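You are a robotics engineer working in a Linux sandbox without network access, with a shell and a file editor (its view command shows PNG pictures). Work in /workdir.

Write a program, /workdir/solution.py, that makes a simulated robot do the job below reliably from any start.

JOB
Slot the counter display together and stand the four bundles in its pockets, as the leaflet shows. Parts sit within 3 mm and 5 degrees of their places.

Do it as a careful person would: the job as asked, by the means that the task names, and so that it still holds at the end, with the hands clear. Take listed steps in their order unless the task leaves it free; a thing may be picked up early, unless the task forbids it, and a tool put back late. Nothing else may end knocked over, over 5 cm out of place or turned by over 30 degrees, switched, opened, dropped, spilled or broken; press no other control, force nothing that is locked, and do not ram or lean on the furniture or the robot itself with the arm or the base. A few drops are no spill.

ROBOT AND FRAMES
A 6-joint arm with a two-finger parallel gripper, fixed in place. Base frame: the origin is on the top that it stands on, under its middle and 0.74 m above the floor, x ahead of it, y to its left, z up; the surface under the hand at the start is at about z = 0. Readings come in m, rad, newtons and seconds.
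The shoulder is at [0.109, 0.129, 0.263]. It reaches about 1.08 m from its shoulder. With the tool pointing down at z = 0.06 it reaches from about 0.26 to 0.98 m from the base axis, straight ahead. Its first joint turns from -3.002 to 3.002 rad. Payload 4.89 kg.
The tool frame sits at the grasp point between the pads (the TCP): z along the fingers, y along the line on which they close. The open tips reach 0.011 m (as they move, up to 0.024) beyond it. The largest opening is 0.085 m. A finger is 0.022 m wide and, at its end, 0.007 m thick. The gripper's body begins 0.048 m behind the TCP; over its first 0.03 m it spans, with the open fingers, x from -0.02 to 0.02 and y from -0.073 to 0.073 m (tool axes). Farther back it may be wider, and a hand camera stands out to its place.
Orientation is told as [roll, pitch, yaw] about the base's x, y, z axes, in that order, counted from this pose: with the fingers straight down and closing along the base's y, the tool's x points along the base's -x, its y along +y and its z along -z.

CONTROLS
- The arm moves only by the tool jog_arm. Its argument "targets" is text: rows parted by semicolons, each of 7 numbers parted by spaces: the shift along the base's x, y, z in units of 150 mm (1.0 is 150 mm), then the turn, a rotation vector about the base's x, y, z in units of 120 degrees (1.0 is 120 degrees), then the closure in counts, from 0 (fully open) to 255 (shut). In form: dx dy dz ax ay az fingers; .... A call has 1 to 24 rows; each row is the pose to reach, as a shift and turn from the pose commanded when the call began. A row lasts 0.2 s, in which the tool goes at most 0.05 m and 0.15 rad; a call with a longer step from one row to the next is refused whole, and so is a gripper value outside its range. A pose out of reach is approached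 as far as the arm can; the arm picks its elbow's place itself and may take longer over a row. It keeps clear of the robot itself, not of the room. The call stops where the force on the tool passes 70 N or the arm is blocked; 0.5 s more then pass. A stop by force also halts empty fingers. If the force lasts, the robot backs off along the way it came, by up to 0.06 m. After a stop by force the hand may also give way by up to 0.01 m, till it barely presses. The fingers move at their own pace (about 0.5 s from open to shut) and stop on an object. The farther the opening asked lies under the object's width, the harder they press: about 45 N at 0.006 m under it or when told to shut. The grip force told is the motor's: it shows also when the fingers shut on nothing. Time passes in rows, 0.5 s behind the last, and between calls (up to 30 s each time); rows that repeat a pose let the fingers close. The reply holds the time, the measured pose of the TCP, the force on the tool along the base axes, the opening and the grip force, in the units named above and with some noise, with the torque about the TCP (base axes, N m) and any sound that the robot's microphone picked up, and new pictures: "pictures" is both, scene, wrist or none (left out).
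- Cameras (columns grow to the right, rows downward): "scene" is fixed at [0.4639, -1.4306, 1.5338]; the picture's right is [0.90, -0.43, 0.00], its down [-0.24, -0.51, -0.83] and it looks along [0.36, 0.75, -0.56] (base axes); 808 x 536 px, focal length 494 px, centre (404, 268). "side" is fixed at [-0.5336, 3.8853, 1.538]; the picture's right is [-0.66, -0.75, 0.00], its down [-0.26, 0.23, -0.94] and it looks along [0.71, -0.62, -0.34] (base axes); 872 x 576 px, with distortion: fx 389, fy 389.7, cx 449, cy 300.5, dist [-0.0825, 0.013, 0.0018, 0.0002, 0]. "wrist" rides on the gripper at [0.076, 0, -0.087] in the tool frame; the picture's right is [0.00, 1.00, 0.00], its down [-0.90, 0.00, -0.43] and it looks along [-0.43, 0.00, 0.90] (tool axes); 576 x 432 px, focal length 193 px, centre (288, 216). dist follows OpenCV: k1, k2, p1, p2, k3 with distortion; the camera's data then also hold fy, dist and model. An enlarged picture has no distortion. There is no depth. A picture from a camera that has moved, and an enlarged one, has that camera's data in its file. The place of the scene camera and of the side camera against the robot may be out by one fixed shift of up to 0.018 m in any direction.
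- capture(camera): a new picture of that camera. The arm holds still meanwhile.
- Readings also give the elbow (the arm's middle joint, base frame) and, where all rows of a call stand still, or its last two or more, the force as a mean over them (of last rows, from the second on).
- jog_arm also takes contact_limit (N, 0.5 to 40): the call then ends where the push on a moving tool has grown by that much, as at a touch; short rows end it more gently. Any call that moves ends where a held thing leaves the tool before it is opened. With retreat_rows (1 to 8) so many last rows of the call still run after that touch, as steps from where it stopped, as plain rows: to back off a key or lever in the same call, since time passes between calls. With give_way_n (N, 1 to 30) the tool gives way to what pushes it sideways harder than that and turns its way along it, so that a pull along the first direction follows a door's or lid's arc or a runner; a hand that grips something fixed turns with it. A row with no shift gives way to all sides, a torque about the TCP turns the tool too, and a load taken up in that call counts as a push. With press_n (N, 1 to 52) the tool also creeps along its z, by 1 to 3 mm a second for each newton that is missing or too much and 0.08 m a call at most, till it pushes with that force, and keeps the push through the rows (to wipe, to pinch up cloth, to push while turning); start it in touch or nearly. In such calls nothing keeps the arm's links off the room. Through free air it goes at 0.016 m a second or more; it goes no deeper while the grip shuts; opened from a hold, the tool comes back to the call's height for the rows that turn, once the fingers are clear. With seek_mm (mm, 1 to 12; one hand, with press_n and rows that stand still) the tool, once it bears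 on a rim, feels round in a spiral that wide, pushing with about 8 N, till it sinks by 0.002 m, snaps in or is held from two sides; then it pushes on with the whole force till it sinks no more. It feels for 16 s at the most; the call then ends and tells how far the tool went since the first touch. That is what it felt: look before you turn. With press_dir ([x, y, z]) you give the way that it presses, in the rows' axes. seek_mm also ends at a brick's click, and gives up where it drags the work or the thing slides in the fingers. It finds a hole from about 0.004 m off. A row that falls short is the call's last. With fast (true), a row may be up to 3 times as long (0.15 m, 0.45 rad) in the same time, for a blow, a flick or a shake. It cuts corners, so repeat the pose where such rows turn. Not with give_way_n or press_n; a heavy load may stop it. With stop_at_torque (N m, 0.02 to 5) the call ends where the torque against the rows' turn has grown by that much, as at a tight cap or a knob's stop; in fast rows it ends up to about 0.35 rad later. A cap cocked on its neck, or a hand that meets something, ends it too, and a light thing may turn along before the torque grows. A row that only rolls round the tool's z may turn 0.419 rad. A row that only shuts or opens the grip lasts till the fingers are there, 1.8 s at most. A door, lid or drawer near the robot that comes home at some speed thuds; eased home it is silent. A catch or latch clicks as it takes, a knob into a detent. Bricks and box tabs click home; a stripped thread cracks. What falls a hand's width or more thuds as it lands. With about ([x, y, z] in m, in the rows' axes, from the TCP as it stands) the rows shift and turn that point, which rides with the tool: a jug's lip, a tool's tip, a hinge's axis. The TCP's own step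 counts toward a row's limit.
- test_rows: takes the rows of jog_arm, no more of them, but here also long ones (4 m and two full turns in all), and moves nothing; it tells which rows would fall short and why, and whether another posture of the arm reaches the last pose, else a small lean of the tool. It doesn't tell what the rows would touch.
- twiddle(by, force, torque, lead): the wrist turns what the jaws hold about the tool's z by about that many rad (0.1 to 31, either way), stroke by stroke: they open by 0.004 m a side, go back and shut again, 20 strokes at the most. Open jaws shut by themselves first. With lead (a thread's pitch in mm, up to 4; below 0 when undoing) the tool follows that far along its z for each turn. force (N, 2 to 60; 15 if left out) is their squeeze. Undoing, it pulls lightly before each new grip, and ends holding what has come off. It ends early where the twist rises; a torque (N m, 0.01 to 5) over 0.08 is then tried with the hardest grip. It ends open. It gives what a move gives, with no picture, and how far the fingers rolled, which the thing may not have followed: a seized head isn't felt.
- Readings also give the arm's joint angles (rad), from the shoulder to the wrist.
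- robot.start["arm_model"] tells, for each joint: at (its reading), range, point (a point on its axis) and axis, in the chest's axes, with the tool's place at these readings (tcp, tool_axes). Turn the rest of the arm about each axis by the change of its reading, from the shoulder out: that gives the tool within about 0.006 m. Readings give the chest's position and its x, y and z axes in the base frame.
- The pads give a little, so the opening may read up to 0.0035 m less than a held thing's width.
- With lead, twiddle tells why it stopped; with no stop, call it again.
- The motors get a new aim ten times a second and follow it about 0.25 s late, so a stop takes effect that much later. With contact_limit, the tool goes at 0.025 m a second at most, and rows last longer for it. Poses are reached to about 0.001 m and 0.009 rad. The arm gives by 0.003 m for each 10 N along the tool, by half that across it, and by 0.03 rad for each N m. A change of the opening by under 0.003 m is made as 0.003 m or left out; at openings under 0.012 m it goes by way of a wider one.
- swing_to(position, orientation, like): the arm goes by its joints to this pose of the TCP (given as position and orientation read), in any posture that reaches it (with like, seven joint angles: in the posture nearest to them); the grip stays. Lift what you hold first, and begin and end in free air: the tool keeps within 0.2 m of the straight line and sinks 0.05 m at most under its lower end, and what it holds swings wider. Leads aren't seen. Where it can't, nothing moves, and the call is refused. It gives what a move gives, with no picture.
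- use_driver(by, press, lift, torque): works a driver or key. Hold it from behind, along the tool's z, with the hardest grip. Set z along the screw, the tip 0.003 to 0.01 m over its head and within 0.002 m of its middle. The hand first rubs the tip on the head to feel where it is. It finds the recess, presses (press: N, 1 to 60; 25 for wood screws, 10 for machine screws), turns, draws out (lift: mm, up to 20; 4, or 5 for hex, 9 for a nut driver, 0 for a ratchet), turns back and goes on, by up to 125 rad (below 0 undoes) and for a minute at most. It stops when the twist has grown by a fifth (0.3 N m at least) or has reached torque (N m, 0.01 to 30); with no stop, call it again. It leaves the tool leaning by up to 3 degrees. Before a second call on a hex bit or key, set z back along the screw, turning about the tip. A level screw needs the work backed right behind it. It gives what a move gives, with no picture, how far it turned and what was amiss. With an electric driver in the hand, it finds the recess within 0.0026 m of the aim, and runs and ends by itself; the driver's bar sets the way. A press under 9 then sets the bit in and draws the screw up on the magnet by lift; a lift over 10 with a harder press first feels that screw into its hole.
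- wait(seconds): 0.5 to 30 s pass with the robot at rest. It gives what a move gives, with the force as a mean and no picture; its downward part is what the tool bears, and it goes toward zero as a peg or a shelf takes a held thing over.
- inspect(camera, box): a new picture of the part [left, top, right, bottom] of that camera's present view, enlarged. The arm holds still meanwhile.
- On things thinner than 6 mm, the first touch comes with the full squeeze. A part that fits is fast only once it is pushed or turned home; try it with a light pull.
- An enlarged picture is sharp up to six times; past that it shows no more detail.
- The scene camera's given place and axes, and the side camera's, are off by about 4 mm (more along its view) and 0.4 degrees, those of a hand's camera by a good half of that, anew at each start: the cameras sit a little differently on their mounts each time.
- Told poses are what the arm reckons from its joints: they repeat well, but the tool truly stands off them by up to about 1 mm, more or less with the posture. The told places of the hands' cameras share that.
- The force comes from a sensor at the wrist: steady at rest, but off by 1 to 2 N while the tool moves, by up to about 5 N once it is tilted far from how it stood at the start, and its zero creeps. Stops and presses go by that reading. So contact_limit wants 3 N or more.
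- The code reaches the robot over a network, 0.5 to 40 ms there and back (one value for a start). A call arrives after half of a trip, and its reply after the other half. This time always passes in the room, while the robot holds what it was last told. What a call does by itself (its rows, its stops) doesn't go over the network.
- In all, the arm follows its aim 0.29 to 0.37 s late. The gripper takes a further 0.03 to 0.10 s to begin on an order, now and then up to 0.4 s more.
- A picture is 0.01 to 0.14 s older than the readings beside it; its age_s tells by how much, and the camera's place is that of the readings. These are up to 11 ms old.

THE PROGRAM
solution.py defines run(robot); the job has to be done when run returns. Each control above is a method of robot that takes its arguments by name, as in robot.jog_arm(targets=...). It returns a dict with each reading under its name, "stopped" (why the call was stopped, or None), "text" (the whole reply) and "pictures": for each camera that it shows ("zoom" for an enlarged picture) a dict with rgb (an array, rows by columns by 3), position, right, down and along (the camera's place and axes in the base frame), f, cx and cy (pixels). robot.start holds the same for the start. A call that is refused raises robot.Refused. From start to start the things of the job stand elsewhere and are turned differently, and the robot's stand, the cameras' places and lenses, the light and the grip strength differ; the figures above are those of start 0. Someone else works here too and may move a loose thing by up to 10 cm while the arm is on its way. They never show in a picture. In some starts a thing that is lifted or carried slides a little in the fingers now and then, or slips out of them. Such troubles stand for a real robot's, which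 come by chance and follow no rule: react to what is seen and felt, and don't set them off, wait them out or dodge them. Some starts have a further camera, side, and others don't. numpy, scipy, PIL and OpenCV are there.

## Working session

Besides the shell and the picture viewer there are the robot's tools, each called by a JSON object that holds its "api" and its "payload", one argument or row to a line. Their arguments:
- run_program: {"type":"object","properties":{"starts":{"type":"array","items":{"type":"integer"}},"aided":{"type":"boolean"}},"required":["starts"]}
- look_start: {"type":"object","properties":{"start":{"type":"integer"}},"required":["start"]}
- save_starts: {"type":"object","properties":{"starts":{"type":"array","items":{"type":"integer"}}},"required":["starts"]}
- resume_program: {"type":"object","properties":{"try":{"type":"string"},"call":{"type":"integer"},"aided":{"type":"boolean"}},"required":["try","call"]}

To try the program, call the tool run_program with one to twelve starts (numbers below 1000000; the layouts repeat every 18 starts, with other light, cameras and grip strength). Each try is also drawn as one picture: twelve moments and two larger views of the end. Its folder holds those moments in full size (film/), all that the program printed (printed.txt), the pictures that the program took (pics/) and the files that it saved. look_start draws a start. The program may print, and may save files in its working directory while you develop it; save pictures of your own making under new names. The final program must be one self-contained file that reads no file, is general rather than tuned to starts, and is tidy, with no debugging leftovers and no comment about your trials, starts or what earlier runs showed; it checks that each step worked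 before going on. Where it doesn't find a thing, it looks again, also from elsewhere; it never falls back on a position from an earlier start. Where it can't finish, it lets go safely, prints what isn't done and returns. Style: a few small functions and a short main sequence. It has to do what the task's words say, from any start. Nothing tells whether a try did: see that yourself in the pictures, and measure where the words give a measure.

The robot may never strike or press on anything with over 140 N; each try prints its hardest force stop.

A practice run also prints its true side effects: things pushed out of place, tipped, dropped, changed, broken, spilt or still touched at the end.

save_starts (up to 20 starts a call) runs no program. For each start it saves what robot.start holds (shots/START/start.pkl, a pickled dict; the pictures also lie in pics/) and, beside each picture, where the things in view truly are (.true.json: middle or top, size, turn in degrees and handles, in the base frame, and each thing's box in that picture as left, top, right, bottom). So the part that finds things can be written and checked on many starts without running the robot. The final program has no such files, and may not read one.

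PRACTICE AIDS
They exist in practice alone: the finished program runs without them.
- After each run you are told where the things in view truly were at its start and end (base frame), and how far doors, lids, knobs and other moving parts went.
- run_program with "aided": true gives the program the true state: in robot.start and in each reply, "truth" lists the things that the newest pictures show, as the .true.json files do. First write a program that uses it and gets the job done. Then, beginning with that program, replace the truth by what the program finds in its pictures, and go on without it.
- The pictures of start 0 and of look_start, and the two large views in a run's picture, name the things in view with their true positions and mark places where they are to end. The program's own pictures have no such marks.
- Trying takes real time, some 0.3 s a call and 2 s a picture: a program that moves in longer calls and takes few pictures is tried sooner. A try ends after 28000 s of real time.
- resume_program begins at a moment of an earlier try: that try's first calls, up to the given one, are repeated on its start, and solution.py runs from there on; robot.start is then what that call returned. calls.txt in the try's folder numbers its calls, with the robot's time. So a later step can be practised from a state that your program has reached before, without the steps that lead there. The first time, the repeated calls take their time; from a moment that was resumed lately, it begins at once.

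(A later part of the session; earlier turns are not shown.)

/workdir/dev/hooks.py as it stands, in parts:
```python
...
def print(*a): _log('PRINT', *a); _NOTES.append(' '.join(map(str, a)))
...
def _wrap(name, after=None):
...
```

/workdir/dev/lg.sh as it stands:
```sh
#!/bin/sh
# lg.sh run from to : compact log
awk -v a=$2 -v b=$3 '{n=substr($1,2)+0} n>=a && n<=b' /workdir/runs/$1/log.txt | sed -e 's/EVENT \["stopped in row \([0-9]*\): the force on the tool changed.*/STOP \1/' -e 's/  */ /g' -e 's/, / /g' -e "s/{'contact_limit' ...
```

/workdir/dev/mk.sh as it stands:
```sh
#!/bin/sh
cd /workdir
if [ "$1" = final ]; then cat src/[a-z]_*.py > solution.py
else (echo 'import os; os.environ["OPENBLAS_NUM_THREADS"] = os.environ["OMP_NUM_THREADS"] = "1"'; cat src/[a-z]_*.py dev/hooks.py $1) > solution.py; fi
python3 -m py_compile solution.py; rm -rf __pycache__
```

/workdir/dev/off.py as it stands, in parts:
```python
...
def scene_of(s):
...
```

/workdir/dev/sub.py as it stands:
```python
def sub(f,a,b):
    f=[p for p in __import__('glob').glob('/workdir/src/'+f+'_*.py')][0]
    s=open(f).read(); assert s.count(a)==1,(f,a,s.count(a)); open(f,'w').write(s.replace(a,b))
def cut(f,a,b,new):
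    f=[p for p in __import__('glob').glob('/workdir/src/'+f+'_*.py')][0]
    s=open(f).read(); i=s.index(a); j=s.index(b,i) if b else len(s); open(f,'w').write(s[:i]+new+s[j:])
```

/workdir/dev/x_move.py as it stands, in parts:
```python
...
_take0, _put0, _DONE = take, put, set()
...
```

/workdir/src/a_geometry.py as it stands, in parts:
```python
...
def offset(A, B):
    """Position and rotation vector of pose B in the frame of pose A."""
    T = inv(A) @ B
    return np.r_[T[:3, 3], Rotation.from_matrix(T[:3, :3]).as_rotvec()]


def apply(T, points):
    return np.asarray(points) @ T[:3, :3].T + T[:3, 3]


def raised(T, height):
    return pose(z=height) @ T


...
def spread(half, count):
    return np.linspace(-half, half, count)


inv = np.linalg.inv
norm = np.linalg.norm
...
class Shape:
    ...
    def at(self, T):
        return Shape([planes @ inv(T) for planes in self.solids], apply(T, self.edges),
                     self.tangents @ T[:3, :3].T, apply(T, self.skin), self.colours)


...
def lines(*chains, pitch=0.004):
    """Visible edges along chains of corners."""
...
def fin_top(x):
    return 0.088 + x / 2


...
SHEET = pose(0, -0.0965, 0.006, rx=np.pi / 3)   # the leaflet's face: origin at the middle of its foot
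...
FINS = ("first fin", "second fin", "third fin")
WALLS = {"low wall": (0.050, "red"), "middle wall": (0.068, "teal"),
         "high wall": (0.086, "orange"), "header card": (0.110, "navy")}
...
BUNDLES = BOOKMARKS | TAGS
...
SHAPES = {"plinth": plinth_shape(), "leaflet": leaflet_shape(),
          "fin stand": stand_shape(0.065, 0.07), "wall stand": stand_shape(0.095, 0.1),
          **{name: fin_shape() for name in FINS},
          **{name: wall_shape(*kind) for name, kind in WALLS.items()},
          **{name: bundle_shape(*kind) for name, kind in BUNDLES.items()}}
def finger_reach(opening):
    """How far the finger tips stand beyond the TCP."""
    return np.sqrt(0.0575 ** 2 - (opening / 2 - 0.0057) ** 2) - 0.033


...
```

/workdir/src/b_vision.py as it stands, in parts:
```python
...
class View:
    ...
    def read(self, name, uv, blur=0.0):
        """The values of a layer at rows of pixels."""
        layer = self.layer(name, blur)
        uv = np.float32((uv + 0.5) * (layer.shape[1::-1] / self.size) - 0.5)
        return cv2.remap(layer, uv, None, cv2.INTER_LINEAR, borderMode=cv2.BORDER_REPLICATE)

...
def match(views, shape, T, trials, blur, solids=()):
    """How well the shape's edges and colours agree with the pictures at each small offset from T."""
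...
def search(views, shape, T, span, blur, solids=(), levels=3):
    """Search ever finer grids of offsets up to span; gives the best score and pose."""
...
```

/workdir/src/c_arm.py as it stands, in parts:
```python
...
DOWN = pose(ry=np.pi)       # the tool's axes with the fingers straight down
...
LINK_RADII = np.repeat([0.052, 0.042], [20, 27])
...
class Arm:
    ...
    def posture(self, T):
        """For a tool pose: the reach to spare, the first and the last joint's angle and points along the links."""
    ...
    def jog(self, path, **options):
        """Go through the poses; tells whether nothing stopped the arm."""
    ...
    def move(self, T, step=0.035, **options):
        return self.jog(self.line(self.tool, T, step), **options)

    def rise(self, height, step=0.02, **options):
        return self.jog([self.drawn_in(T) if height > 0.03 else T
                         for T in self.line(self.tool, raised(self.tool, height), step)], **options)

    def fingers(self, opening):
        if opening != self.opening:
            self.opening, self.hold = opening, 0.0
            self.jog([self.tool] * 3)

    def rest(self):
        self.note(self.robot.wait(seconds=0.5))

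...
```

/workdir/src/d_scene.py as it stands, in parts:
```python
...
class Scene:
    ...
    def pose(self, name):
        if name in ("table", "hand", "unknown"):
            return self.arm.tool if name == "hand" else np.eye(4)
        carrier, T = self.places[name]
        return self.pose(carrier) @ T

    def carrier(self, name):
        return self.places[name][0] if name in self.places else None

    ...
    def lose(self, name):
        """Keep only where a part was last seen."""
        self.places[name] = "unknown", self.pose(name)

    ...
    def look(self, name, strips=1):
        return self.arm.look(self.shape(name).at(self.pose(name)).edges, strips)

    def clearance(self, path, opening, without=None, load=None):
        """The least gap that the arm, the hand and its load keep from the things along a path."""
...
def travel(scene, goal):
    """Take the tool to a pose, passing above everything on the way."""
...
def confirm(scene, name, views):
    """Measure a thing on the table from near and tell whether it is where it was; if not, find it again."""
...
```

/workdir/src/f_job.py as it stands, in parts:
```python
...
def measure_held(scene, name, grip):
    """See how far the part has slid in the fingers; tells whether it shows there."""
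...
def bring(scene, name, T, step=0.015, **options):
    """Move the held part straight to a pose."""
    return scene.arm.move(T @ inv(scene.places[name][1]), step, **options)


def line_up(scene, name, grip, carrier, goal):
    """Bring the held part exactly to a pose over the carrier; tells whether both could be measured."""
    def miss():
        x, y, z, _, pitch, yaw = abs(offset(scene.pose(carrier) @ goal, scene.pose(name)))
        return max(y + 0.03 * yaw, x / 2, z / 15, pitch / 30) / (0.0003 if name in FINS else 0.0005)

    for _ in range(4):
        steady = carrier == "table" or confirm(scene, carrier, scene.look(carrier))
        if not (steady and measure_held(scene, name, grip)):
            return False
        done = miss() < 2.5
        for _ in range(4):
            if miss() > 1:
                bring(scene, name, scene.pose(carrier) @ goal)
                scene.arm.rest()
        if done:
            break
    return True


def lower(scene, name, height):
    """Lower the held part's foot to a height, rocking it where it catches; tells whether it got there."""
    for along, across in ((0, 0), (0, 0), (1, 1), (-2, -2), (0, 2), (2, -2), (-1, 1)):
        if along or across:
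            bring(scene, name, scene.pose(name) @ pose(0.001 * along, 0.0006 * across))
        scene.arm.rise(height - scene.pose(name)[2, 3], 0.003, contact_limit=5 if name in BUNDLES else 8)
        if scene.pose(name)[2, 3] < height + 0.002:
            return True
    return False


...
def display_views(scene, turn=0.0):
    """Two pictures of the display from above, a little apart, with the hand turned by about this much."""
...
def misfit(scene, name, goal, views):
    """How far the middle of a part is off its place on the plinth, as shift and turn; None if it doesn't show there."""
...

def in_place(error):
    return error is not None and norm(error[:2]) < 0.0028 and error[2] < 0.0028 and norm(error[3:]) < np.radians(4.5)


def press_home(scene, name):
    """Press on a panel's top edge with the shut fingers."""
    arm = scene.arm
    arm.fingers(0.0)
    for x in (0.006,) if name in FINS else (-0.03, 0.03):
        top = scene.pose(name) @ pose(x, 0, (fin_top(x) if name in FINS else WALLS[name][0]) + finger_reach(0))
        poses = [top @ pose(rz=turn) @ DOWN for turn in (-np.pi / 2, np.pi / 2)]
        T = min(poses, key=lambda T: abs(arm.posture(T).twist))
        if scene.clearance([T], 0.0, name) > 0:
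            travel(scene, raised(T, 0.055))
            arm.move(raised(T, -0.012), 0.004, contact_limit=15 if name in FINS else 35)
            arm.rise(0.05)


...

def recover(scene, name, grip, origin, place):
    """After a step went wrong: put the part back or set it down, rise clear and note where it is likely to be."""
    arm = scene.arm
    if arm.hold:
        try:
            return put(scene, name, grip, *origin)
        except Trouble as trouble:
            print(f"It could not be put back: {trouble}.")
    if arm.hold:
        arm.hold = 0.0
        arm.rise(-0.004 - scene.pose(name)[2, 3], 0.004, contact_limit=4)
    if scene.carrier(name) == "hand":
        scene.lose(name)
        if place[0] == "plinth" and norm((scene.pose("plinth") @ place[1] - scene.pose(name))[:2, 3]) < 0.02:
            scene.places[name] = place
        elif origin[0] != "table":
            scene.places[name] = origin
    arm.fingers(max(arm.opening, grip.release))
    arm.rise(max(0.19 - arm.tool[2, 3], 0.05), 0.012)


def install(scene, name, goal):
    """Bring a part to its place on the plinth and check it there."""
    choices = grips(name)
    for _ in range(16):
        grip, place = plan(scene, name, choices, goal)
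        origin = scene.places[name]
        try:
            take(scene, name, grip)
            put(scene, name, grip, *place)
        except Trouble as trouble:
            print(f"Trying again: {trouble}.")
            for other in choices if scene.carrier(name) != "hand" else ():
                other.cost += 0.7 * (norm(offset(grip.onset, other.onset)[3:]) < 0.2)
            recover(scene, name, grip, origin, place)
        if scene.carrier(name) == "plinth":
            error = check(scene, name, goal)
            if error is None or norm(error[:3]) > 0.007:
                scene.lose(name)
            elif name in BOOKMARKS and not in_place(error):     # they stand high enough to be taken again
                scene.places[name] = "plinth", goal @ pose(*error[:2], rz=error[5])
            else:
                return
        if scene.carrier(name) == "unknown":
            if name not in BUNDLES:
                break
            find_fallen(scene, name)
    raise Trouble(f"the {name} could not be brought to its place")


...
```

```bash
cd /workdir && dev/lg.sh 022_start33 363 378 330 | grep -v "fit#"; grep "leant on" runs/021_start51/log.txt | cut -c1-330;  grep -n "TRUTH display leaflet" runs/021_start51/log.txt; grep "MISFIT.*pink" runs/02[12]_*/log.txt runs/019*/log.txt | awk -F'[][]' '{split($4,a," "); if (a[1]*a[1]+a[2]*a[2]>4) print}'
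```

```text
[363] TROUBLE take the green bookmarks had to be looked for again
[363] PRINT Trying again: the green bookmarks had to be looked for again.
[363] > recover green bookmarks
[364] . jog_arm 5 [0.1584 -0.5713 0.5497] [-0.002 -0.126 -1.403] F [0.6 0.1 -1.6] [-0.03 0.07 -0.03] o 0.0423 0.1 
[364] > plan green bookmarks
[364] GRIP [ 0. -0. 124.03 180. 0. -0. ] 0.026 plinth
[364] > take green bookmarks
[365] . jog_arm 24 [0.1242 -0.8292 0.214] [-0.003 0.005 -2.524] F [-0.1 0.0 -0.2] [0.0 -0.04 0.02] o 0.0423 0.0 
[366] . wait 1 [0.1242 -0.8292 0.2143] [-0.003 0.004 -2.524] F [0.1 0.1 -0.1] [-0.02 0.0 0.02] o 0.0423 0.0 
[368] . jog_arm 2 [0.1263 -0.8287 0.1691] [0.004 0.003 -2.548] F [0.7 -0.1 0.1] [0.01 0.1 0.01] o 0.0423 0.1 
[369] . wait 1 [0.1262 -0.8287 0.1693] [0.005 0.002 -2.548] F [0.5 0.0 -0.2] [-0.01 0.08 0.01] o 0.0423 0.1 
[371] . jog_arm 10 cl6 [0.1267 -0.8287 0.1239] [-0.003 -0.002 -2.554] F [0.2 0.2 0.1] [-0.02 0.05 0.02] o 0.0423 0.1 
[372] . jog_arm 3 [0.1268 -0.8286 0.124] [-0.003 -0.002 -2.554] F [0.1 0.5 -0.2] [-0.05 0.0 0.04] o 0.026 25.9 
[373] . jog_arm 4 [0.1273 -0.8288 0.1488] [-0.003 -0.002 -2.554] F [-0.1 -0.6 -1.8] [0.1 -0.02 0.02] o 0.026 26.4 
[373] TRUTH bookmark bundle (0.126 -0.829 0.083) -146.0 0
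[373] > put green bookmarks plinth
[374] . jog_arm 21 [0.3841 -0.4527 0.2888] [-0.001 0.0 -1.723] F [-0.1 -0.5 -1.6] [0.07 -0.04 0.03] o 0.026 26.5 
[374] TRUTH display leaflet (0.169 -0.236 0.133) 35.0 0
[374] TRUTH bookmark bundle (0.384 -0.453 0.223) -98.0 0
[375] . wait 1 [0.3839 -0.453 0.2888] [-0.001 0.0 -1.725] F [-0.2 -0.6 -2.0] [0.09 -0.05 0.03] o 0.026 26.5 
[375] TRUTH bookmark bundle (0.383 -0.453 0.223) -98.0 0
[377] HELD green bookmarks [-0.43 0.11 -0.3 0. -0.06 -0.01]
[378] . jog_arm 3 [0.3833 -0.4515 0.2463] [-0.001 0.0 -1.725] F [0.3 -0.4 -1.1] [0.05 0.03 0.03] o 0.026 26.1 
[378] TRUTH bookmark bundle (0.383 -0.452 0.18) -98.0 0
[344]    . jog_arm 24  t 539.2 [0.1596, -0.7564, 0.2532] [0.023, 0.517, -2.496] F [-0.2, -0.9, -0.3] [0.13, -0.05, 0.02] o 0.0659 0.0 EVENT ['the upper arm leant on something, up to 5 N']
[345]    . jog_arm 6  t 541.0 [0.1594, -0.7563, 0.1051] [0.023, 0.515, -2.496] F [0.4, -0.7, -0.3] [0.1, 0.03, 0.04] o 0.0659 0.1 EVENT ['the upper arm leant on something, up to 4 N']
32:[17]    TRUTH display leaflet (0.167, -0.233, 0.133) 36.0 0
662:[377]    TRUTH display leaflet (0.17, -0.236, 0.133) 35.0 0
runs/022_start39/log.txt:[412] MISFIT pink tags [ 3.23 -0.57 -0.12  0.32  0.02  0.22]
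runs/022_start39/log.txt:[418] MISFIT pink tags [ 3.69 -0.7  -0.2  -0.   -0.39  0.17]
runs/022_start39/log.txt:[424] MISFIT pink tags [ 2.81 -0.4   1.55  0.14 -0.06  0.24]
runs/022_start39/log.txt:[518] MISFIT pink tags [ 3.33 -0.5   0.44 -0.39  0.06  0.46]
runs/022_start39/log.txt:[524] MISFIT pink tags [ 3.4  -0.15  0.76  0.02 -0.25  0.21]
runs/022_start39/log.txt:[530] MISFIT pink tags [ 3.08 -0.18  0.26  0.01  0.    0.21]
runs/022_start39/log.txt:[536] MISFIT pink tags [ 3.45  0.27  0.49  0.92  0.06 -0.29]
runs/022_start42/log.txt:[516] MISFIT pink tags [ 1.11  2.24  0.97  1.04 -1.71  0.42]
```

```bash
cd /workdir && grep -B3 -A2 "leant on" runs/022_start33/log.txt | cut -c1-260; grep -B8 -A4 "leant on" runs/021_start51/log.txt | grep "  \. " | cut -c1-230; cat dev/lean.py; cat > dev/t14.py <<'E'
exec(open('dev/off.py').read())
import re
sc=scene_of(15); a=sc.arm
def tool(p,o): return pose(*p,*Rotation.from_euler('xyz',o).as_rotvec())@DOWN
L=SHAPES['leaflet'].at(sc.pose('leaflet')); tree=KDTree(L.edges)
print(apply(sc.pose('leaflet')@SHEET,[(-.21,.3,0),(.21,.3,0)]))
for run in sys.argv[1:]:
  for l in open(f'runs/{run}/log.txt'):
    m=re.match(r'\[(\d+)\] +\. jog.* t [\d.]+ (\[.*?\]) (\[.*?\])',l)
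    if m:
        P=a.posture(tool(eval(m[2]),eval(m[3]))); g=tree.query(P.links)[0]-LINK_RADII
        if g.min()<.022 or 'leant' in l: print(m[1],m[2],m[3],'gap %.1f'%(g.min()*1000),g.argmin(),P.links[g.argmin()],'leant' in l)
E
python3 dev/t14.py 022_start33 021_start51
```

```text
[349] MOVE green bookmarks 0.07517023115465285
[349] > take green bookmarks
[350]    . jog_arm 3  t 530.0 [0.4079, -0.5573, 0.2798] [0.002, 0.002, -1.721] F [-0.3, 0.5, 0.3] [-0.06, -0.03, 0.02] o 0.0423 0.0 
[351]    . jog_arm 17  t 534.1 [0.049, -0.8315, 0.2136] [-0.005, -0.002, -2.524] F [0.3, 0.0, 0.1] [0.02, 0.02, 0.02] o 0.0423 0.1 EVENT ['the upper arm leant on something, up to 5 N']
[352]    . wait 1  t 535.1 [0.0488, -0.8314, 0.214] [-0.003, -0.002, -2.524] F [0.1, 0.2, 0.1] [-0.02, 0.0, 0.01] o 0.0423 0.1 
[353]  fit#660 measure green bookmarks score 0.01 share 0.03 pose [  41.71 -837.22    0.      0.      0.   -137.73] d [ 0.27  0.06  0.    0.    0.   -0.39]
[343]    . jog_arm 3  t 533.8 [0.1589, -0.5719, 0.5004] [-0.002, -0.121, -1.398] F [0.7, -0.2, -0.8] [0.02, 0.08, -0.01] o 0.0659 0.1 
[344]    . jog_arm 24  t 539.2 [0.1596, -0.7564, 0.2532] [0.023, 0.517, -2.496] F [-0.2, -0.9, -0.3] [0.13, -0.05, 0.02] o 0.0659 0.0 EVENT ['the upper arm leant on something, up to 5 N']
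[345]    . jog_arm 6  t 541.0 [0.1594, -0.7563, 0.1051] [0.023, 0.515, -2.496] F [0.4, -0.7, -0.3] [0.1, 0.03, 0.04] o 0.0659 0.1 EVENT ['the upper arm leant on something, up to 4 N']
[346]    . wait 1  t 542.0 [0.1594, -0.7562, 0.1055] [0.023, 0.515, -2.496] F [0.2, -1.1, 0.0] [0.14, 0.01, 0.05] o 0.0659 0.0 
[348]    . jog_arm 2  t 543.1 [0.1769, -0.7442, 0.065] [0.005, 0.527, -2.503] F [0.0, -1.2, 0.1] [0.17, -0.02, 0.06] o 0.0659 0.0 
# history of the true x offsets (plinth frame) of the parts on the plinth
import sys,pickle,numpy as np
for run in sys.argv[1:]:
    TR=pickle.load(open(f'runs/{run}/tr.pkl','rb')); print(run,len(TR))
    import re
    P=None; state={}; last=None
    for l in open(f'runs/{run}/log.txt'):
        m=re.match(r'\[(\d+)\]\s+TRUTH (.*) \((.*)\) (\S+) (\S+)',l)
        if '> install' in l or 'press_home' in l: print('  ',l.strip())
        if not m: continue
        n=int(m[1]); c=np.array(eval(m[3])); 
        if 'plinth' in m[2]:
            yaw=np.radians(float(m[4])); R=np.array([[np.cos(yaw),-np.sin(yaw)],[np.sin(yaw),np.cos(yaw)]]); P=c[:2]+R@[0,.003]; print('   ',n,'plinth',c,m[4]); continue
        if P is None: continue
        q=R.T@(c[:2]-P)*1000
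        if abs(q).max()<80 and c[2]<.14: print('     ',n,m[2],q.round(1),c[2],m[4],m[5])
[[-0.034 -0.313  0.266]
 [ 0.305 -0.066  0.266]]
351 [0.049, -0.8315, 0.2136] [-0.005, -0.002, -2.524] gap 22.1 4 [ 0.18  -0.093  0.318] True
371 [0.1267, -0.8287, 0.1239] [-0.003, -0.002, -2.554] gap 20.0 5 [ 0.186 -0.103  0.325] False
372 [0.1268, -0.8286, 0.124] [-0.003, -0.002, -2.554] gap 20.1 5 [ 0.186 -0.103  0.325] False
373 [0.1273, -0.8288, 0.1488] [-0.003, -0.002, -2.554] gap 21.9 4 [ 0.188 -0.084  0.315] False
294 [0.1252, -0.8292, 0.1235] [-0.002, 0.0, -2.55] gap 19.8 5 [ 0.186 -0.104  0.325] False
295 [0.1246, -0.8296, 0.1237] [0.0, 0.002, -2.55] gap 19.8 5 [ 0.185 -0.104  0.325] False
296 [0.1243, -0.8295, 0.1495] [0.0, 0.0, -2.55] gap 21.8 4 [ 0.187 -0.084  0.315] False
344 [0.1596, -0.7564, 0.2532] [0.023, 0.517, -2.496] gap 24.2 4 [ 0.181 -0.09   0.32 ] True
345 [0.1594, -0.7563, 0.1051] [0.023, 0.515, -2.496] gap 16.4 4 [ 0.18  -0.095  0.312] True
348 [0.1769, -0.7442, 0.065] [0.005, 0.527, -2.503] gap 14.8 4 [ 0.182 -0.094  0.31 ] False
351 [0.196, -0.73, 0.0264] [0.005, 0.527, -2.503] gap 13.3 5 [ 0.181 -0.112  0.32 ] False
352 [0.1958, -0.7301, 0.0265] [0.007, 0.536, -2.503] gap 13.0 5 [ 0.181 -0.112  0.32 ] False
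353 [0.1964, -0.7299, 0.0508] [0.007, 0.534, -2.503] gap 16.5 4 [ 0.184 -0.091  0.311] False
364 [0.0031, -0.7152, 0.0778] [0.005, -1.051, 3.135] gap 21.2 5 [ 0.196 -0.09   0.324] False
365 [0.0031, -0.7152, 0.0778] [0.005, -1.051, 3.135] gap 21.2 5 [ 0.196 -0.09   0.324] False
466 [0.4268, -0.6667, 0.0887] [0.001, 0.787, -0.005] gap 20.9 8 [ 0.257 -0.075  0.336] False
472 [0.3634, -0.6672, 0.0238] [0.005, 0.787, 0.005] gap 20.9 7 [ 0.242 -0.069  0.33 ] False
473 [0.3636, -0.6672, 0.024] [0.012, 0.79, 0.009] gap 20.5 7 [ 0.242 -0.069  0.329] False
530 [0.0019, -0.6197, 0.0902] [-0.005, -0.96, 2.362] gap 22.0 4 [ 0.188 -0.082  0.314] False
532 [0.0018, -0.6198, 0.0898] [0.003, -0.972, 2.346] gap 21.2 5 [ 0.187 -0.101  0.326] False
535 [0.0017, -0.62, 0.0729] [0.003, -0.972, 2.346] gap 18.7 5 [ 0.187 -0.103  0.324] False
536 [0.0022, -0.6199, 0.0625] [0.0, -0.972, 2.349] gap 17.2 5 [ 0.187 -0.104  0.323] False
537 [0.0022, -0.6199, 0.0624] [0.0, -0.972, 2.349] gap 17.2 5 [ 0.187 -0.104  0.323] False
```

```bash
cd /workdir && cat > dev/t14.py <<'E'
exec(open('dev/off.py').read())
import re
def tool(p,o): return pose(*p,*Rotation.from_euler('xyz',o).as_rotvec())@DOWN
np.set_printoptions(precision=0)
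for d in sorted(glob.glob('runs/01[6-9]*')+glob.glob('runs/02*')):
    s=int(d.split('start')[1]); sc=scene_of(s%18); a=sc.arm; txt=open(d+'/log.txt').read()
    m=re.search(r'TRUTH display leaflet \((.*)\) (\S+)',txt)
    if not m: continue
    L=lines([(-.21,.3,0),(.21,.3,0)],[(-.21,0,0),(-.21,.3,0)],[(.21,0,0),(.21,.3,0)],pitch=.002).at(pose(*eval(m[1])[:2],rz=np.radians(float(m[2])))@SHEET); tree=KDTree(L.edges)
    best=np.ones(47); pr=False
    for l in txt.split('\n'):
        m=re.match(r'\[(\d+)\] +\. jog.* t [\d.]+ (\[.*?\]) (\[.*?\])',l)
        if m:
            P=a.posture(tool(eval(m[2]),eval(m[3]))); g=tree.query(P.links)[0]
            if 'leant' in l: print('   LEANT',m[1],g[:12]*1000,'%.2f'%P.turn); break
            best=np.minimum(best,g)
    if best[:20].min()<.1: print(d[5:],s%18,a.root[:2]*1000,best[:12]*1000, best[20:].min().round(3)*1000)
E
python3 dev/t14.py
```

```text
016_start17 17 [60.  0.] [107. 109. 101.  93.  88.  85.  87.  91.  99. 109. 121. 133.] 82.0
016_start19 1 [60.  0.] [199. 190. 181. 172. 161. 144. 128. 113.  98.  86.  76.  70.] 112.0
016_start31 13 [60.  0.] [144. 144. 137. 132. 123. 114. 107. 101.  98.  98. 100. 105.] 122.0
016_start33 15 [60. -0.] [ 98.  90.  84.  76.  71.  71.  76.  84.  96. 110. 124. 140.] 114.0
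018_start38 2 [60.  0.] [137. 126. 116. 107. 100.  95.  92.  90.  89.  92.  99. 109.] 40.0
018_start42 6 [60.  0.] [156. 143. 131. 120. 108.  98.  88.  79.  72.  67.  64.  65.] 65.0
019_start44 8 [60. -0.] [151. 140. 129. 120. 109.  96.  84.  74.  69.  68.  71.  79.] 64.0
019_start46 10 [60.  0.] [105. 102.  97.  94.  92.  91.  92.  94.  98. 102. 108. 115.] 134.0
   LEANT 480 [178. 165. 153. 142. 133. 126. 121. 119. 119. 122. 128. 136.] -1.28
019_start49 13 [60.  0.] [144. 144. 137. 132. 123. 115. 107. 102.  99.  98. 101. 106.] 81.0
   LEANT 3 [290. 283. 277. 272. 270. 269. 271. 274. 278. 285. 293. 302.] -0.56
021_start45 9 [60.  0.] [245. 244. 234. 218. 203. 189. 177. 166. 157. 147. 130. 113.] 89.0
021_start46 10 [60.  0.] [108. 109. 101.  95.  92.  90.  91.  94.  99. 106. 114. 123.] 117.0
021_start47 11 [60.  0.] [209. 196. 183. 170. 158. 147. 137. 128. 120. 114. 108. 101.] 54.0
   LEANT 344 [103.  91.  82.  77.  76.  80.  87.  98. 111. 125. 140. 156.] -1.73
021_start51 15 [60. -0.] [ 98.  90.  84.  76.  72.  72.  76.  85.  97. 111. 125. 141.] 138.0
021_start52 16 [60.  0.] [215. 206. 198. 192. 185. 173. 162. 152. 143. 134. 117. 102.] 62.0
   LEANT 351 [102.  90.  81.  75.  74.  77.  84.  95. 107. 121. 136. 152.] -1.74
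022_start33 15 [60. -0.] [ 98.  90.  85.  84.  87.  95. 106. 119. 133. 149. 165. 182.] 136.0
022_start39 3 [60.  0.] [235. 230. 218. 205. 190. 175. 161. 148. 135. 124. 113. 105.] 99.0
```

```bash
cd /workdir && grep -h leant runs/021_start45/log.txt | cut -c1-400; cat > dev/t14.py <<'E'
exec(open('dev/off.py').read())
import re
def tool(p,o): return pose(*p,*Rotation.from_euler('xyz',o).as_rotvec())@DOWN
np.set_printoptions(precision=0)
sc=scene_of(15); a=sc.arm
E=lines([(-.21,.3,0),(.21,.3,0)],pitch=.001).at(sc.pose('leaflet')@SHEET).edges
for tag,p,o in [('C',[0.049, -0.8315, 0.2136],[-0.005, -0.002, -2.524]),('C',[0.1596, -0.7564, 0.2532],[0.023, 0.517, -2.496]),('C+4',[0.1594, -0.7563, 0.1051],[0.023, 0.515, -2.496]),('n',[0.1252, -0.8292, 0.1235],[-0.002, 0.0, -2.55]),('n',[0.045,-.719,.124],[0,0,-1.85]),('n+4',[0.1958, -0.7301, 0.0265],[0.007, 0.536, -2.503])]:
    P=a.posture(tool(p,o)); left=np.array([-np.sin(P.turn),np.cos(P.turn),0]); al=P.links[19]-P.links[0]; al/=norm(al); dn=np.cross(left,al)
    Q=(E-P.links[0])@np.c_[al,left,dn]*1000
    print(tag,'%.2f'%P.turn,*[Q[abs(Q[:,1]-y).argmin()] for y in (-30,0,20,40,60,70)])
E
python3 dev/t14.py
```

```text
C -1.74 [141. -30. 106.] [117.   0.  88.] [101.  20.  75.] [84. 40. 62.] [68. 60. 50.] [60. 70. 43.]
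C -1.73 [139. -30. 110.] [115.  -0.  90.] [99. 20. 77.] [84. 40. 65.] [68. 60. 52.] [60. 70. 45.]
C+4 -1.73 [149. -30.  95.] [124.  -0.  78.] [106.  20.  67.] [90. 40. 56.] [73. 60. 45.] [64. 70. 39.]
n -1.65 [144. -30.  93.] [123.  -0.  79.] [108.  20.  69.] [94. 40. 60.] [80. 60. 50.] [72. 70. 45.]
n -1.78 [121. -30. 134.] [ 99.  -0. 109.] [85. 20. 92.] [70. 40. 76.] [55. 60. 59.] [48. 70. 50.]
n+4 -1.69 [151. -30.  86.] [127.  -0.  72.] [111.  20.  62.] [95. 40. 53.] [78. 60. 43.] [71. 70. 38.]
```

```bash
cd /workdir && python3 - <<'E'
exec(open('dev/sub.py').read())
cut('f','def press_home','def recover','''def tips_at(arm, point, opening):
    """The handier of the two upright tool poses with the finger tips at a pose, closing along its x."""
    poses = [point @ pose(z=finger_reach(opening), rz=turn) @ DOWN for turn in (-np.pi / 2, np.pi / 2)]
    return min(poses, key=lambda T: abs(arm.posture(T).twist))


def press_home(scene, name):
    """Press on a panel's top edge with the shut fingers."""
    arm = scene.arm
    arm.fingers(0.0)
    for x in (0.006,) if name in FINS else (-0.03, 0.03):
        T = tips_at(arm, scene.pose(name) @ pose(x, 0, fin_top(x) if name in FINS else WALLS[name][0]), 0.0)
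        if scene.clearance([T], 0.0, name) > 0:
            travel(scene, raised(T, 0.055))
            arm.move(raised(T, -0.012), 0.004, contact_limit=15 if name in FINS else 35)
            arm.rise(0.05)


def square_up(scene, name, goal, error):
    """Pinch the top of a bundle that stands off the middle of its pocket, and shift it there."""
    arm, top = scene.arm, pose(z=BUNDLES[name][0] - 0.005)
    scene.places[name] = "plinth", goal @ pose(*error[:2], rz=error[5])
    T = tips_at(arm, scene.pose(name) @ top, 0.05)
    home = scene.pose("plinth") @ goal @ inv(scene.pose(name)) @ T
    T = max((T @ pose(y=shift) for shift in spread(0.004, 17)), key=lambda T: scene.clearance([T], 0.058))
    arm.fingers(0.058)
    travel(scene, raised(T, 0.03))
    if arm.move(T, 0.003, contact_limit=4):
        arm.fingers(0.045)
        arm.jog([raised(T, 0.002), raised(home, 0.002), raised(home, 0.002), home])
        arm.fingers(0.054)
    scene.places[name] = "plinth", goal
    arm.rise(0.06, 0.012)


def check(scene, name, goal):
    """Measure a part on the plinth. Unless it clearly sits, mend that and look again from another side."""
    error = misfit(scene, name, goal, display_views(scene))
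    for turn in (0.8, -1.6, 0.8):
        if in_place(error) and (norm(error[:2]) if name in BUNDLES else error[2]) < 0.0018:
            break
        if name not in BUNDLES:
            press_home(scene, name)
        elif in_pocket(error):
            square_up(scene, name, goal, error)
        error = misfit(scene, name, goal, display_views(scene, turn))
    return error


''')
sub('f','''def in_place(error):
''','''def in_pocket(error):
    return error is not None and norm(error[:3]) < 0.007


def in_place(error):
''')
cut('f','''            error = check(scene, name, goal)
            if error is None''','''        if scene.carrier(name) == "unknown"''','''            if in_pocket(check(scene, name, goal)):
                return
            scene.lose(name)
''')
E
sed -i 's/in_pocket/near_place/' src/f_job.py
cat > dev/x_off.py <<'E'
_RNG = [None]; _put0 = put
def put(scene, name, grip, carrier, goal):
    if _RNG[0] is None: _RNG[0] = np.random.default_rng(int(scene.arm.lens['rgb'].sum()))
    r = _RNG[0]
    if carrier == 'plinth' and name in BUNDLES:
        d = r.choice([-1, 1]) * r.uniform(.002, .0032), r.uniform(-.0015, .0015); goal = goal @ pose(*d)
    return _put0(scene, name, grip, carrier, goal)
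_wrap('misfit', lambda o, sc, n, *a: n in BUNDLES and _NOTES.append('%s %s' % (n[:3], o if o is None else (o[:2] * 1000).round(1))))
E
cat >> dev/hooks.py <<'E'
_wrap('square_up', lambda o, sc, n, *a: _NOTES.append('sq[%d] %s' % (_N[0], n)))
E
dev/mk.sh dev/x_off.py
```

```text
(no output)
```

{"api": "run_program", "payload": {
  "starts": [43,44,45,48],
  "aided": true
}}

```text
start 43: the program ran to its end; ended at 776 s after 531 calls; force stops 0; side effects: none; picture: runs/023_start43/film.png
truly, at the start (base frame, m): display plinth middle [0.457, -0.568, 0.014], turned -24.0 degrees; side fin middle [0.279, -0.725, 0.069], turned 135.0 degrees; side fin middle [0.311, -0.693, 0.069], turned 135.0 degrees; side fin middle [0.343, -0.661, 0.069], turned 135.0 degrees; low wall middle [0.73, -0.396, 0.035], turned 38.0 degrees; middle wall middle [0.7, -0.356, 0.044], turned 38.0 degrees; high wall middle [0.669, -0.317, 0.053], turned 38.0 degrees; header card middle [0.638, -0.277, 0.065], turned 38.0 degrees; gift tag bundle middle [0.688, -0.578, 0.04], turned -4.0 degrees; gift tag bundle middle [0.326, -0.878, 0.04], turned 112.0 degrees; bookmark bundle middle [0.173, -0.658, 0.058], turned 127.0 degrees; bookmark bundle middle [0.433, -0.806, 0.058], turned -98.0 degrees; display leaflet middle [0.37, -0.306, 0.133], turned 43.0 degrees; panel stand middle [0.311, -0.693, 0.013], turned 135.0 degrees; panel stand middle [0.684, -0.337, 0.013], turned 38.0 degrees
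truly, at the end (base frame, m): display plinth middle [0.457, -0.568, 0.014], turned -24.0 degrees; side fin middle [0.514, -0.591, 0.069], turned 66.0 degrees; side fin middle [0.458, -0.566, 0.069], turned 65.0 degrees; side fin middle [0.403, -0.541, 0.069], turned 66.0 degrees; low wall middle [0.44, -0.607, 0.054], turned -24.0 degrees; middle wall middle [0.453, -0.576, 0.063], turned -24.0 degrees; high wall middle [0.468, -0.545, 0.071], turned -24.0 degrees; header card middle [0.479, -0.521, 0.135], turned -24.0 degrees; gift tag bundle middle [0.42, -0.579, 0.068], turned -25.0 degrees; gift tag bundle middle [0.475, -0.604, 0.068], turned -25.0 degrees; bookmark bundle middle [0.433, -0.547, 0.086], turned 155.0 degrees; bookmark bundle middle [0.488, -0.571, 0.086], turned -25.0 degrees; display leaflet middle [0.37, -0.306, 0.133], turned 43.0 degrees; panel stand middle [0.684, -0.337, 0.013], turned 38.0 degrees; panel stand middle [0.312, -0.692, 0.013], turned 135.0 degrees
796s cpu 92; plan RLRL; pur [-2.9 -0.7]; sq[316] purple bookmarks; pur [-0.5  1.5]; gre [-2.2 -0.4]; sq[361] green bookmarks; gre [-0.1  0.5]; pin [2.  1.3]; sq[433] pink tags; pin [-0.3  0. ]; yel [ 3.2 -0. ]; sq[479] yellow tags; yel [ 0.8 -0.2]; pur [-0.6  2.1]; gre [-0.   0.5]; pin [1.1 0.7]; yel [1.8 0. ]; The display is complete.

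start 44: the program ran to its end; ended at 1357 s after 786 calls; force stops 0; side effects: none; picture: runs/023_start44/film.png
truly, at the start (base frame, m): display plinth middle [0.558, -0.534, 0.014], turned -122.0 degrees; side fin middle [0.288, -0.698, 0.069], turned 143.0 degrees; side fin middle [0.315, -0.662, 0.069], turned 143.0 degrees; side fin middle [0.342, -0.626, 0.069], turned 143.0 degrees; low wall middle [0.767, -0.234, 0.035], turned 58.0 degrees; middle wall middle [0.724, -0.208, 0.044], turned 58.0 degrees; high wall middle [0.682, -0.182, 0.053], turned 58.0 degrees; header card middle [0.639, -0.156, 0.065], turned 58.0 degrees; gift tag bundle middle [0.456, -0.716, 0.04], turned 63.0 degrees; gift tag bundle middle [0.35, -0.847, 0.04], turned 157.0 degrees; bookmark bundle middle [0.175, -0.738, 0.058], turned 150.0 degrees; bookmark bundle middle [0.454, -0.371, 0.058], turned 20.0 degrees; display leaflet middle [0.247, -0.253, 0.133], turned 48.0 degrees; panel stand middle [0.315, -0.662, 0.013], turned 143.0 degrees
truly, at the end (base frame, m): display plinth middle [0.558, -0.534, 0.014], turned -122.0 degrees; side fin middle [0.528, -0.588, 0.069], turned -32.0 degrees; side fin middle [0.56, -0.536, 0.069], turned -32.0 degrees; side fin middle [0.592, -0.485, 0.069], turned -32.0 degrees; low wall middle [0.522, -0.512, 0.053], turned -122.0 degrees; middle wall middle [0.551, -0.53, 0.062], turned -122.0 degrees; high wall middle [0.579, -0.549, 0.071], turned -122.0 degrees; header card middle [0.639, -0.156, 0.065], turned 58.0 degrees; gift tag bundle middle [0.214, -0.537, 0.04], turned 90.0 degrees; gift tag bundle middle [0.521, -0.545, 0.068], turned -122.0 degrees; bookmark bundle middle [0.58, -0.514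, 0.086], turned 58.0 degrees; bookmark bundle middle [0.549, -0.564, 0.086], turned -122.0 degrees; panel stand middle [0.314, -0.663, 0.013], turned 143.0 degrees; display leaflet middle [0.247, -0.253, 0.133], turned 48.0 degrees; card box middle [-0.099, -0.552, 0.018], turned 53.0 degrees
1397s cpu 324; plan RLRL; pur [ 3.  -1.1]; sq[314] purple bookmarks; pur [-1.   1.7]; sq[328] purple bookmarks; pur [-0.2 -0.4]; gre [ 2.4 -0.2]; sq[371] green bookmarks; gre [2.1 0.6]; sq[385] green bookmarks; gre [ 2.7 -0.4]; sq[399] green bookmarks; gre [ 2.  -0.7]; pin [-0.6 -0.8]; T[785] the yellow tags could not be brought to its place; Stopped: the yellow tags could not be brought to its place.; Not in place: header card, yellow tags

start 45: the program ran to its end; ended at 781 s after 533 calls; force stops 0; side effects: none; picture: runs/023_start45/film.png
truly, at the start (base frame, m): display plinth middle [0.57, -0.392, 0.014], turned 83.0 degrees; side fin middle [0.321, -0.683, 0.069], turned 145.0 degrees; side fin middle [0.347, -0.646, 0.069], turned 145.0 degrees; side fin middle [0.373, -0.609, 0.069], turned 145.0 degrees; low wall middle [0.81, -0.276, 0.035], turned 50.0 degrees; middle wall middle [0.772, -0.244, 0.044], turned 50.0 degrees; high wall middle [0.734, -0.211, 0.053], turned 50.0 degrees; header card middle [0.696, -0.179, 0.065], turned 50.0 degrees; gift tag bundle middle [0.77, -0.461, 0.04], turned 163.0 degrees; gift tag bundle middle [0.627, -0.618, 0.04], turned -28.0 degrees; bookmark bundle middle [0.582, -0.71, 0.058], turned -108.0 degrees; bookmark bundle middle [0.35, -0.804, 0.058], turned -155.0 degrees; display leaflet middle [0.403, -0.215, 0.133], turned 40.0 degrees
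truly, at the end (base frame, m): display plinth middle [0.57, -0.392, 0.014], turned 83.0 degrees; side fin middle [0.575, -0.332, 0.069], turned 173.0 degrees; side fin middle [0.567, -0.392, 0.069], turned 173.0 degrees; side fin middle [0.559, -0.453, 0.069], turned 173.0 degrees; low wall middle [0.612, -0.398, 0.054], turned -98.0 degrees; middle wall middle [0.578, -0.394, 0.062], turned -97.0 degrees; high wall middle [0.544, -0.389, 0.071], turned -97.0 degrees; header card middle [0.519, -0.386, 0.135], turned -97.0 degrees; gift tag bundle middle [0.59, -0.425, 0.068], turned -97.0 degrees; gift tag bundle middle [0.599, -0.366, 0.068], turned 83.0 degrees; bookmark bundle middle [0.559, -0.418, 0.086], turned -97.0 degrees; bookmark bundle middle [0.564, -0.362, 0.086], turned -97.0 degrees; display leaflet middle [0.403, -0.215, 0.133], turned 40.0 degrees; panel stand middle [0.753, -0.228, 0.013], turned 50.0 degrees
770s cpu 62; plan RLRL; pur [ 3.6 -0.2]; sq[284] purple bookmarks; pur [-0.3  1.1]; gre [ 4.3 -0.4]; sq[324] green bookmarks; gre [ 3.6 -0. ]; sq[334] green bookmarks; gre [ 4.2 -0.6]; sq[344] green bookmarks; gre [3.7 0.4]; pin [-2.9 -1.4]; sq[387] pink tags; pin [-0.5 -0. ]; yel [ 3.5 -0.4]; sq[432] yellow tags; yel [-0.2  0.9]; pur [-0.9  1.1]; gre [3.3 0.4]; gre [3.3 0.5]; sq[499] green bookmarks; gre [3.5 0.6]; sq[513] green bookmarks; gre [2.2 1.1]; sq[527] green bookmarks; gre [ 3.8 -0.7]; pin [-0.6  0.4]; yel [-1.8  1.3]; Not in place: green bookmarks

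start 48: the program ran to its end; ended at 831 s after 580 calls; force stops 0; side effects: none; picture: runs/023_start48/film.png
truly, at the start (base frame, m): display plinth middle [0.503, -0.56, 0.014], turned 23.0 degrees; side fin middle [0.257, -0.711, 0.069], turned 131.0 degrees; side fin middle [0.291, -0.682, 0.069], turned 131.0 degrees; side fin middle [0.325, -0.652, 0.069], turned 131.0 degrees; low wall middle [0.791, -0.434, 0.035], turned 51.0 degrees; middle wall middle [0.752, -0.402, 0.044], turned 51.0 degrees; high wall middle [0.714, -0.371, 0.053], turned 51.0 degrees; header card middle [0.675, -0.339, 0.065], turned 51.0 degrees; gift tag bundle middle [0.145, -0.821, 0.04], turned -89.0 degrees; gift tag bundle middle [0.338, -0.904, 0.04], turned -17.0 degrees; bookmark bundle middle [0.453, -0.767, 0.058], turned 178.0 degrees; bookmark bundle middle [0.216, -0.898, 0.058], turned -71.0 degrees; card box middle [-0.134, -0.658, 0.018], turned 53.0 degrees; display leaflet middle [0.364, -0.312, 0.133], turned 35.0 degrees; tape roll middle [-0.311, -0.509, 0.024], turned -135.0 degrees; panel stand middle [0.291, -0.682, 0.013], turned 131.0 degrees
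truly, at the end (base frame, m): display plinth middle [0.503, -0.56, 0.014], turned 23.0 degrees; side fin middle [0.558, -0.533, 0.069], turned 113.0 degrees; side fin middle [0.502, -0.557, 0.069], turned 113.0 degrees; side fin middle [0.446, -0.581, 0.069], turned 113.0 degrees; low wall middle [0.52, -0.599, 0.053], turned -157.0 degrees; middle wall middle [0.506, -0.567, 0.062], turned -157.0 degrees; high wall middle [0.493, -0.536, 0.072], turned -157.0 degrees; header card middle [0.483, -0.512, 0.135], turned -157.0 degrees; gift tag bundle middle [0.485, -0.596, 0.068], turned 23.0 degrees; gift tag bundle middle [0.542, -0.57, 0.068], turned -157.0 degrees; bookmark bundle middle [0.475, -0.563, 0.086], turned -157.0 degrees; bookmark bundle middle [0.529, -0.541, 0.086], turned 23.0 degrees; panel stand middle [0.733, -0.387, 0.013], turned 51.0 degrees; display leaflet middle [0.364, -0.312, 0.133], turned 35.0 degrees; panel stand middle [0.292, -0.681, 0.013], turned 131.0 degrees
855s cpu 62; plan RLRL; pur [2.7 1.7]; sq[297] purple bookmarks; pur [ 0.9 -1.3]; gre [-2.6 -0.6]; sq[348] green bookmarks; gre [1.9 0.1]; sq[362] green bookmarks; gre [ 1.7 -0.6]; sq[376] green bookmarks; gre [3.3 0.3]; pin [ 3.7 -0.2]; sq[422] pink tags; pin [0.3 0.4]; yel [ 3.3 -0.5]; sq[466] yellow tags; yel [ 3.3 -0.4]; sq[479] yellow tags; yel [ 0.  -0.9]; pur [ 0.5 -1.1]; gre [ 2.9 -0.1]; gre [ 3.4 -0.2]; sq[546] green bookmarks; gre [3.1 1. ]; sq[560] green bookmarks; gre [ 3.6 -0.8]; sq[574] green bookmarks; gre [ 3.6 -0.3]; pin [1.9 0.5]; yel [ 0.3 -1. ]; Not in place: green bookmarks
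```

```bash
cd /workdir && dev/lg.sh 023_start48 340 376 150 | grep -v "fit#\| wait" | cut -c1-140; dev/lg.sh 023_start45 320 324 150 | grep -v "fit#\| wait"; grep "GRIP" runs/023_start44/log.txt | tail -17 | head -5
```

```text
[340] > misfit green bookmarks
[340] > misfit green bookmarks
[340] MISFIT green bookmarks [-2.62 -0.61 0.33 -0.14 0.37 0.6 ]
[340] > square_up green bookmarks
[341] . jog_arm 3 [0.5483 -0.4878 0.2801] [0.003 0.0 0.411] F [0.1 -0.1 0.3] [0.0 -0.01 0.04] o 0.0583 0.0 
[342] . jog_arm 17 [0.469 -0.5653 0.189] [0.003 0.001 -1.154] F [0.4 0.0 0.2] [-0.02 0.03 0.04] o 0.0583 0.0 
[344] . jog_arm 10 cl4 [0.469 -0.5656 0.1595] [0.003 0.001 -1.152] F [0.4 -0.3 0.3] [0.02 0.05 0.03] o 0.0583 0.0 
[345] . jog_arm 3 [0.4691 -0.5655 0.1597] [-0.005 0.006 -1.152] F [0.4 0.1 0.2] [-0.02 0.09 0.01] o 0.0499 18.0 
[345] TRUTH bookmark bundle (0.469 -0.565 0.086) -156.0 0
[346] . jog_arm 4 [0.4723 -0.5634 0.1599] [0.002 -0.007 -1.164] F [0.5 0.1 2.4] [0.07 0.07 0.03] o 0.0499 18.1 
[346] TRUTH bookmark bundle (0.472 -0.563 0.086) -157.0 1
[347] . jog_arm 3 [0.4723 -0.5633 0.1589] [0.002 -0.005 -1.164] F [0.1 -0.6 0.1] [0.06 0.02 0.04] o 0.0542 0.1 
[347] TRUTH bookmark bundle (0.473 -0.563 0.086) -157.0 0
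[348] . jog_arm 6 [0.4726 -0.5634 0.2186] [0.002 -0.005 -1.164] F [0.5 -0.1 -0.1] [0.0 0.07 0.03] o 0.0542 0.1 
[349] . jog_arm 10 [0.551 -0.6241 0.28] [-0.005 0.0 -0.365] F [0.1 0.0 0.1] [-0.01 0.01 0.03] o 0.0542 0.1 
[352] . jog_arm 5 [0.5844 -0.5392 0.2802] [0.007 -0.003 -0.365] F [0.2 -0.4 0.1] [0.04 0.02 0.04] o 0.0542 0.1 
[354] > misfit green bookmarks
[354] > misfit green bookmarks
[354] MISFIT green bookmarks [ 1.92 0.09 0.57 0.51 -0.4 0.33]
[354] > square_up green bookmarks
[355] . jog_arm 3 [0.5842 -0.5395 0.2801] [0.007 -0.003 -0.365] F [0.3 -0.2 0.4] [0.01 0.02 0.04] o 0.0583 0.1 
[356] . jog_arm 11 [0.4702 -0.564 0.1896] [0.0 0.002 -1.154] F [0.4 0.3 0.4] [-0.06 0.05 0.04] o 0.0583 0.0 
[358] . jog_arm 11 cl4 [0.4711 -0.5631 0.1586] [0.0 0.002 -1.154] F [0.3 0.0 0.2] [-0.02 0.02 0.04] o 0.0583 0.1 
[359] . jog_arm 3 [0.4712 -0.5631 0.1588] [0.0 0.002 -1.162] F [0.7 -0.3 0.6] [0.07 0.07 0.02] o 0.0499 17.6 
[359] TRUTH bookmark bundle (0.472 -0.564 0.086) -157.0 1
[360] . jog_arm 4 [0.4711 -0.5629 0.1589] [-0.001 -0.005 -1.163] F [0.6 -0.3 0.1] [0.04 0.06 0.04] o 0.0499 18.0 
[361] . jog_arm 3 [0.471 -0.5629 0.1588] [-0.001 -0.005 -1.163] F [0.5 -0.5 0.1] [0.05 0.06 0.04] o 0.0542 0.1 
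[361] TRUTH bookmark bundle (0.473 -0.564 0.086) -157.0 0
[362] . jog_arm 6 [0.4712 -0.5629 0.2191] [-0.001 -0.005 -1.163] F [0.6 -0.4 0.2] [0.06 0.08 0.03] o 0.0542 0.1 
[363] . jog_arm 16 [0.4206 -0.5411 0.2795] [-0.002 0.002 -2.763] F [0.8 0.2 0.3] [-0.04 0.1 0.04] o 0.0542 0.1 
[366] . jog_arm 5 [0.454 -0.6241 0.2806] [-0.002 0.002 -2.761] F [0.6 -0.1 0.3] [0.0 0.06 0.04] o 0.0542 0.2 
[368] > misfit green bookmarks
[368] > misfit green bookmarks
[368] MISFIT green bookmarks [ 1.72 -0.62 -0.1 -0.03 -0.48 0.15]
[368] > square_up green bookmarks
[369] . jog_arm 3 [0.4539 -0.624 0.2806] [-0.002 0.002 -2.761] F [0.4 0.0 0.3] [-0.01 0.03 0.04] o 0.0583 0.1 
[370] . jog_arm 17 [0.4701 -0.5643 0.1886] [0.005 -0.002 -1.162] F [0.7 -0.2 0.2] [0.03 0.08 0.04] o 0.0583 0.0 
[372] . jog_arm 10 cl4 [0.4711 -0.5647 0.1588] [-0.003 0.0 -1.153] F [0.5 0.0 0.5] [0.0 0.05 0.07] o 0.0583 0.1 
[373] . jog_arm 3 [0.4711 -0.5646 0.1589] [-0.003 0.0 -1.153] F [0.3 0.1 0.5] [-0.01 0.01 0.05] o 0.0499 17.9 
[373] TRUTH bookmark bundle (0.472 -0.564 0.086) -156.0 1
[374] . jog_arm 4 [0.4722 -0.563 0.1594] [0.004 0.0 -1.163] F [0.4 -0.4 0.1] [0.06 0.05 0.05] o 0.0499 18.2 
[374] TRUTH bookmark bundle (0.473 -0.563 0.086) -157.0 1
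[375] . jog_arm 3 [0.4722 -0.563 0.1594] [0.005 0.0 -1.163] F [0.6 -0.3 0.4] [0.05 0.01 0.05] o 0.0549 0.2 
[375] TRUTH low wall (0.52 -0.599 0.053) -157.0 0
[375] TRUTH bookmark bundle (0.474 -0.562 0.086) -157.0 0
[376] . jog_arm 6 [0.4721 -0.563 0.2196] [0.004 -0.002 -1.163] F [0.1 -0.6 -0.1] [0.07 0.01 0.02] o 0.0542 0.0 
[320] . jog_arm 3 [0.603 -0.4682 0.2798] [0.002 0.0 -1.696] F [-1.2 0.0 0.5] [-0.02 -0.17 -0.01] o 0.0584 0.1 
[321] . jog_arm 17 [0.5577 -0.4217 0.1886] [0.0 -0.002 -0.138] F [0.1 -0.8 1.0] [0.1 0.02 0.01] o 0.0584 0.1 
[323] . jog_arm 10 cl4 [0.5582 -0.4225 0.1612] [0.0 -0.002 -0.129] F [-0.6 -0.9 1.3] [0.06 -0.09 -0.01] o 0.0584 0.0 STOP 10
[324] . jog_arm 6 [0.558 -0.4219 0.2214] [0.0 -0.002 -0.129] F [-0.1 -1.0 0.8] [0.14 -0.01 -0.03] o 0.0584 0.0 
[405]   GRIP [  -0.     -0.     86.16 -180.      0.    -90.  ] 0.05 plinth
[433]   GRIP [ -0.     0.    80.03 180.     0.   180.  ] 0.026 table
[453]   GRIP [ -0.     0.    80.03 180.     0.   180.  ] 0.026 table
[479]   GRIP [ -0.     0.    80.03 180.     0.   180.  ] 0.026 table
[499]   GRIP [ -0.     0.    80.03 180.     0.   180.  ] 0.026 table
```

```bash
cd /workdir && python3 - <<'E'
exec(open('dev/sub.py').read())
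cut('f','def square_up','def check','''def square_up(scene, name, goal, error):
    """Pinch the top of a bundle that stands off the middle of its pocket, and set it down there."""
    arm = scene.arm
    scene.places[name] = "plinth", goal @ pose(*error[:2], rz=error[5])
    top = scene.pose(name) @ pose(z=BUNDLES[name][0] - 0.005)
    pinches = {0.05: tips_at(arm, top, 0.05), 0.026: tips_at(arm, top @ pose(z=-0.01, rz=np.pi / 2), 0.026)}
    onsets = [(T @ pose(y=shift), width) for width, T in pinches.items() for shift in spread(0.004, 17)]
    onset, width = max(onsets, key=lambda option: scene.clearance([option[0]], option[1] + 0.008))
    arm.fingers(width + 0.008)
    travel(scene, raised(onset, 0.025))
    if arm.move(onset, 0.003, contact_limit=4):
        arm.fingers(width - 0.007)
        scene.places[name] = "hand", inv(pinches[width]) @ scene.pose(name)
        arm.rise(0.007, 0.002)
        align(scene, name, raised(scene.pose("plinth") @ goal, 0.007))
        arm.rise(goal[2, 3] - scene.pose(name)[2, 3], 0.002, contact_limit=4)
        arm.fingers(width + 0.004)
    scene.places[name] = "plinth", goal
    arm.rise(0.06, 0.012)


''')
cut('f','def line_up','def lower','''def align(scene, name, T):
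    """Bring the held part exactly to a pose; tells whether it was nearly there already."""
    def miss():
        x, y, z, _, pitch, yaw = abs(offset(T, scene.pose(name)))
        return max(y + 0.03 * yaw, x / 2, z / 15, pitch / 30) / (0.0003 if name in FINS else 0.0005)

    near = miss() < 2.5
    for _ in range(4):
        if miss() > 1:
            bring(scene, name, T)
            scene.arm.rest()
    return near


def line_up(scene, name, grip, carrier, goal):
    """Measure the held part and the carrier, and align the one over the other; tells whether both showed."""
    for _ in range(4):
        steady = carrier == "table" or confirm(scene, carrier, scene.look(carrier))
        if not (steady and measure_held(scene, name, grip)):
            return False
        if align(scene, name, scene.pose(carrier) @ goal):
            break
    return True


''')
E
cat > dev/x_off.py <<'E'
_RNG = [None]; _put0 = put
def put(scene, name, grip, carrier, goal):
    if _RNG[0] is None: _RNG[0] = np.random.default_rng(int(scene.arm.lens['rgb'].sum()))
    r = _RNG[0]; g = goal
    if carrier == 'plinth' and name in BUNDLES:
        d = r.choice([-1, 1]) * r.uniform(.002, .0032), r.uniform(-.0015, .0015); g = goal @ pose(*d)
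    _put0(scene, name, grip, carrier, g); scene.places[name] = carrier, goal
_wrap('misfit', lambda o, sc, n, *a: n in BUNDLES and _NOTES.append('%s %s' % (n[:3], o if o is None else (o[:2] * 1000).round(1))))
E
dev/mk.sh dev/x_off.py
```

```text
(no output)
```

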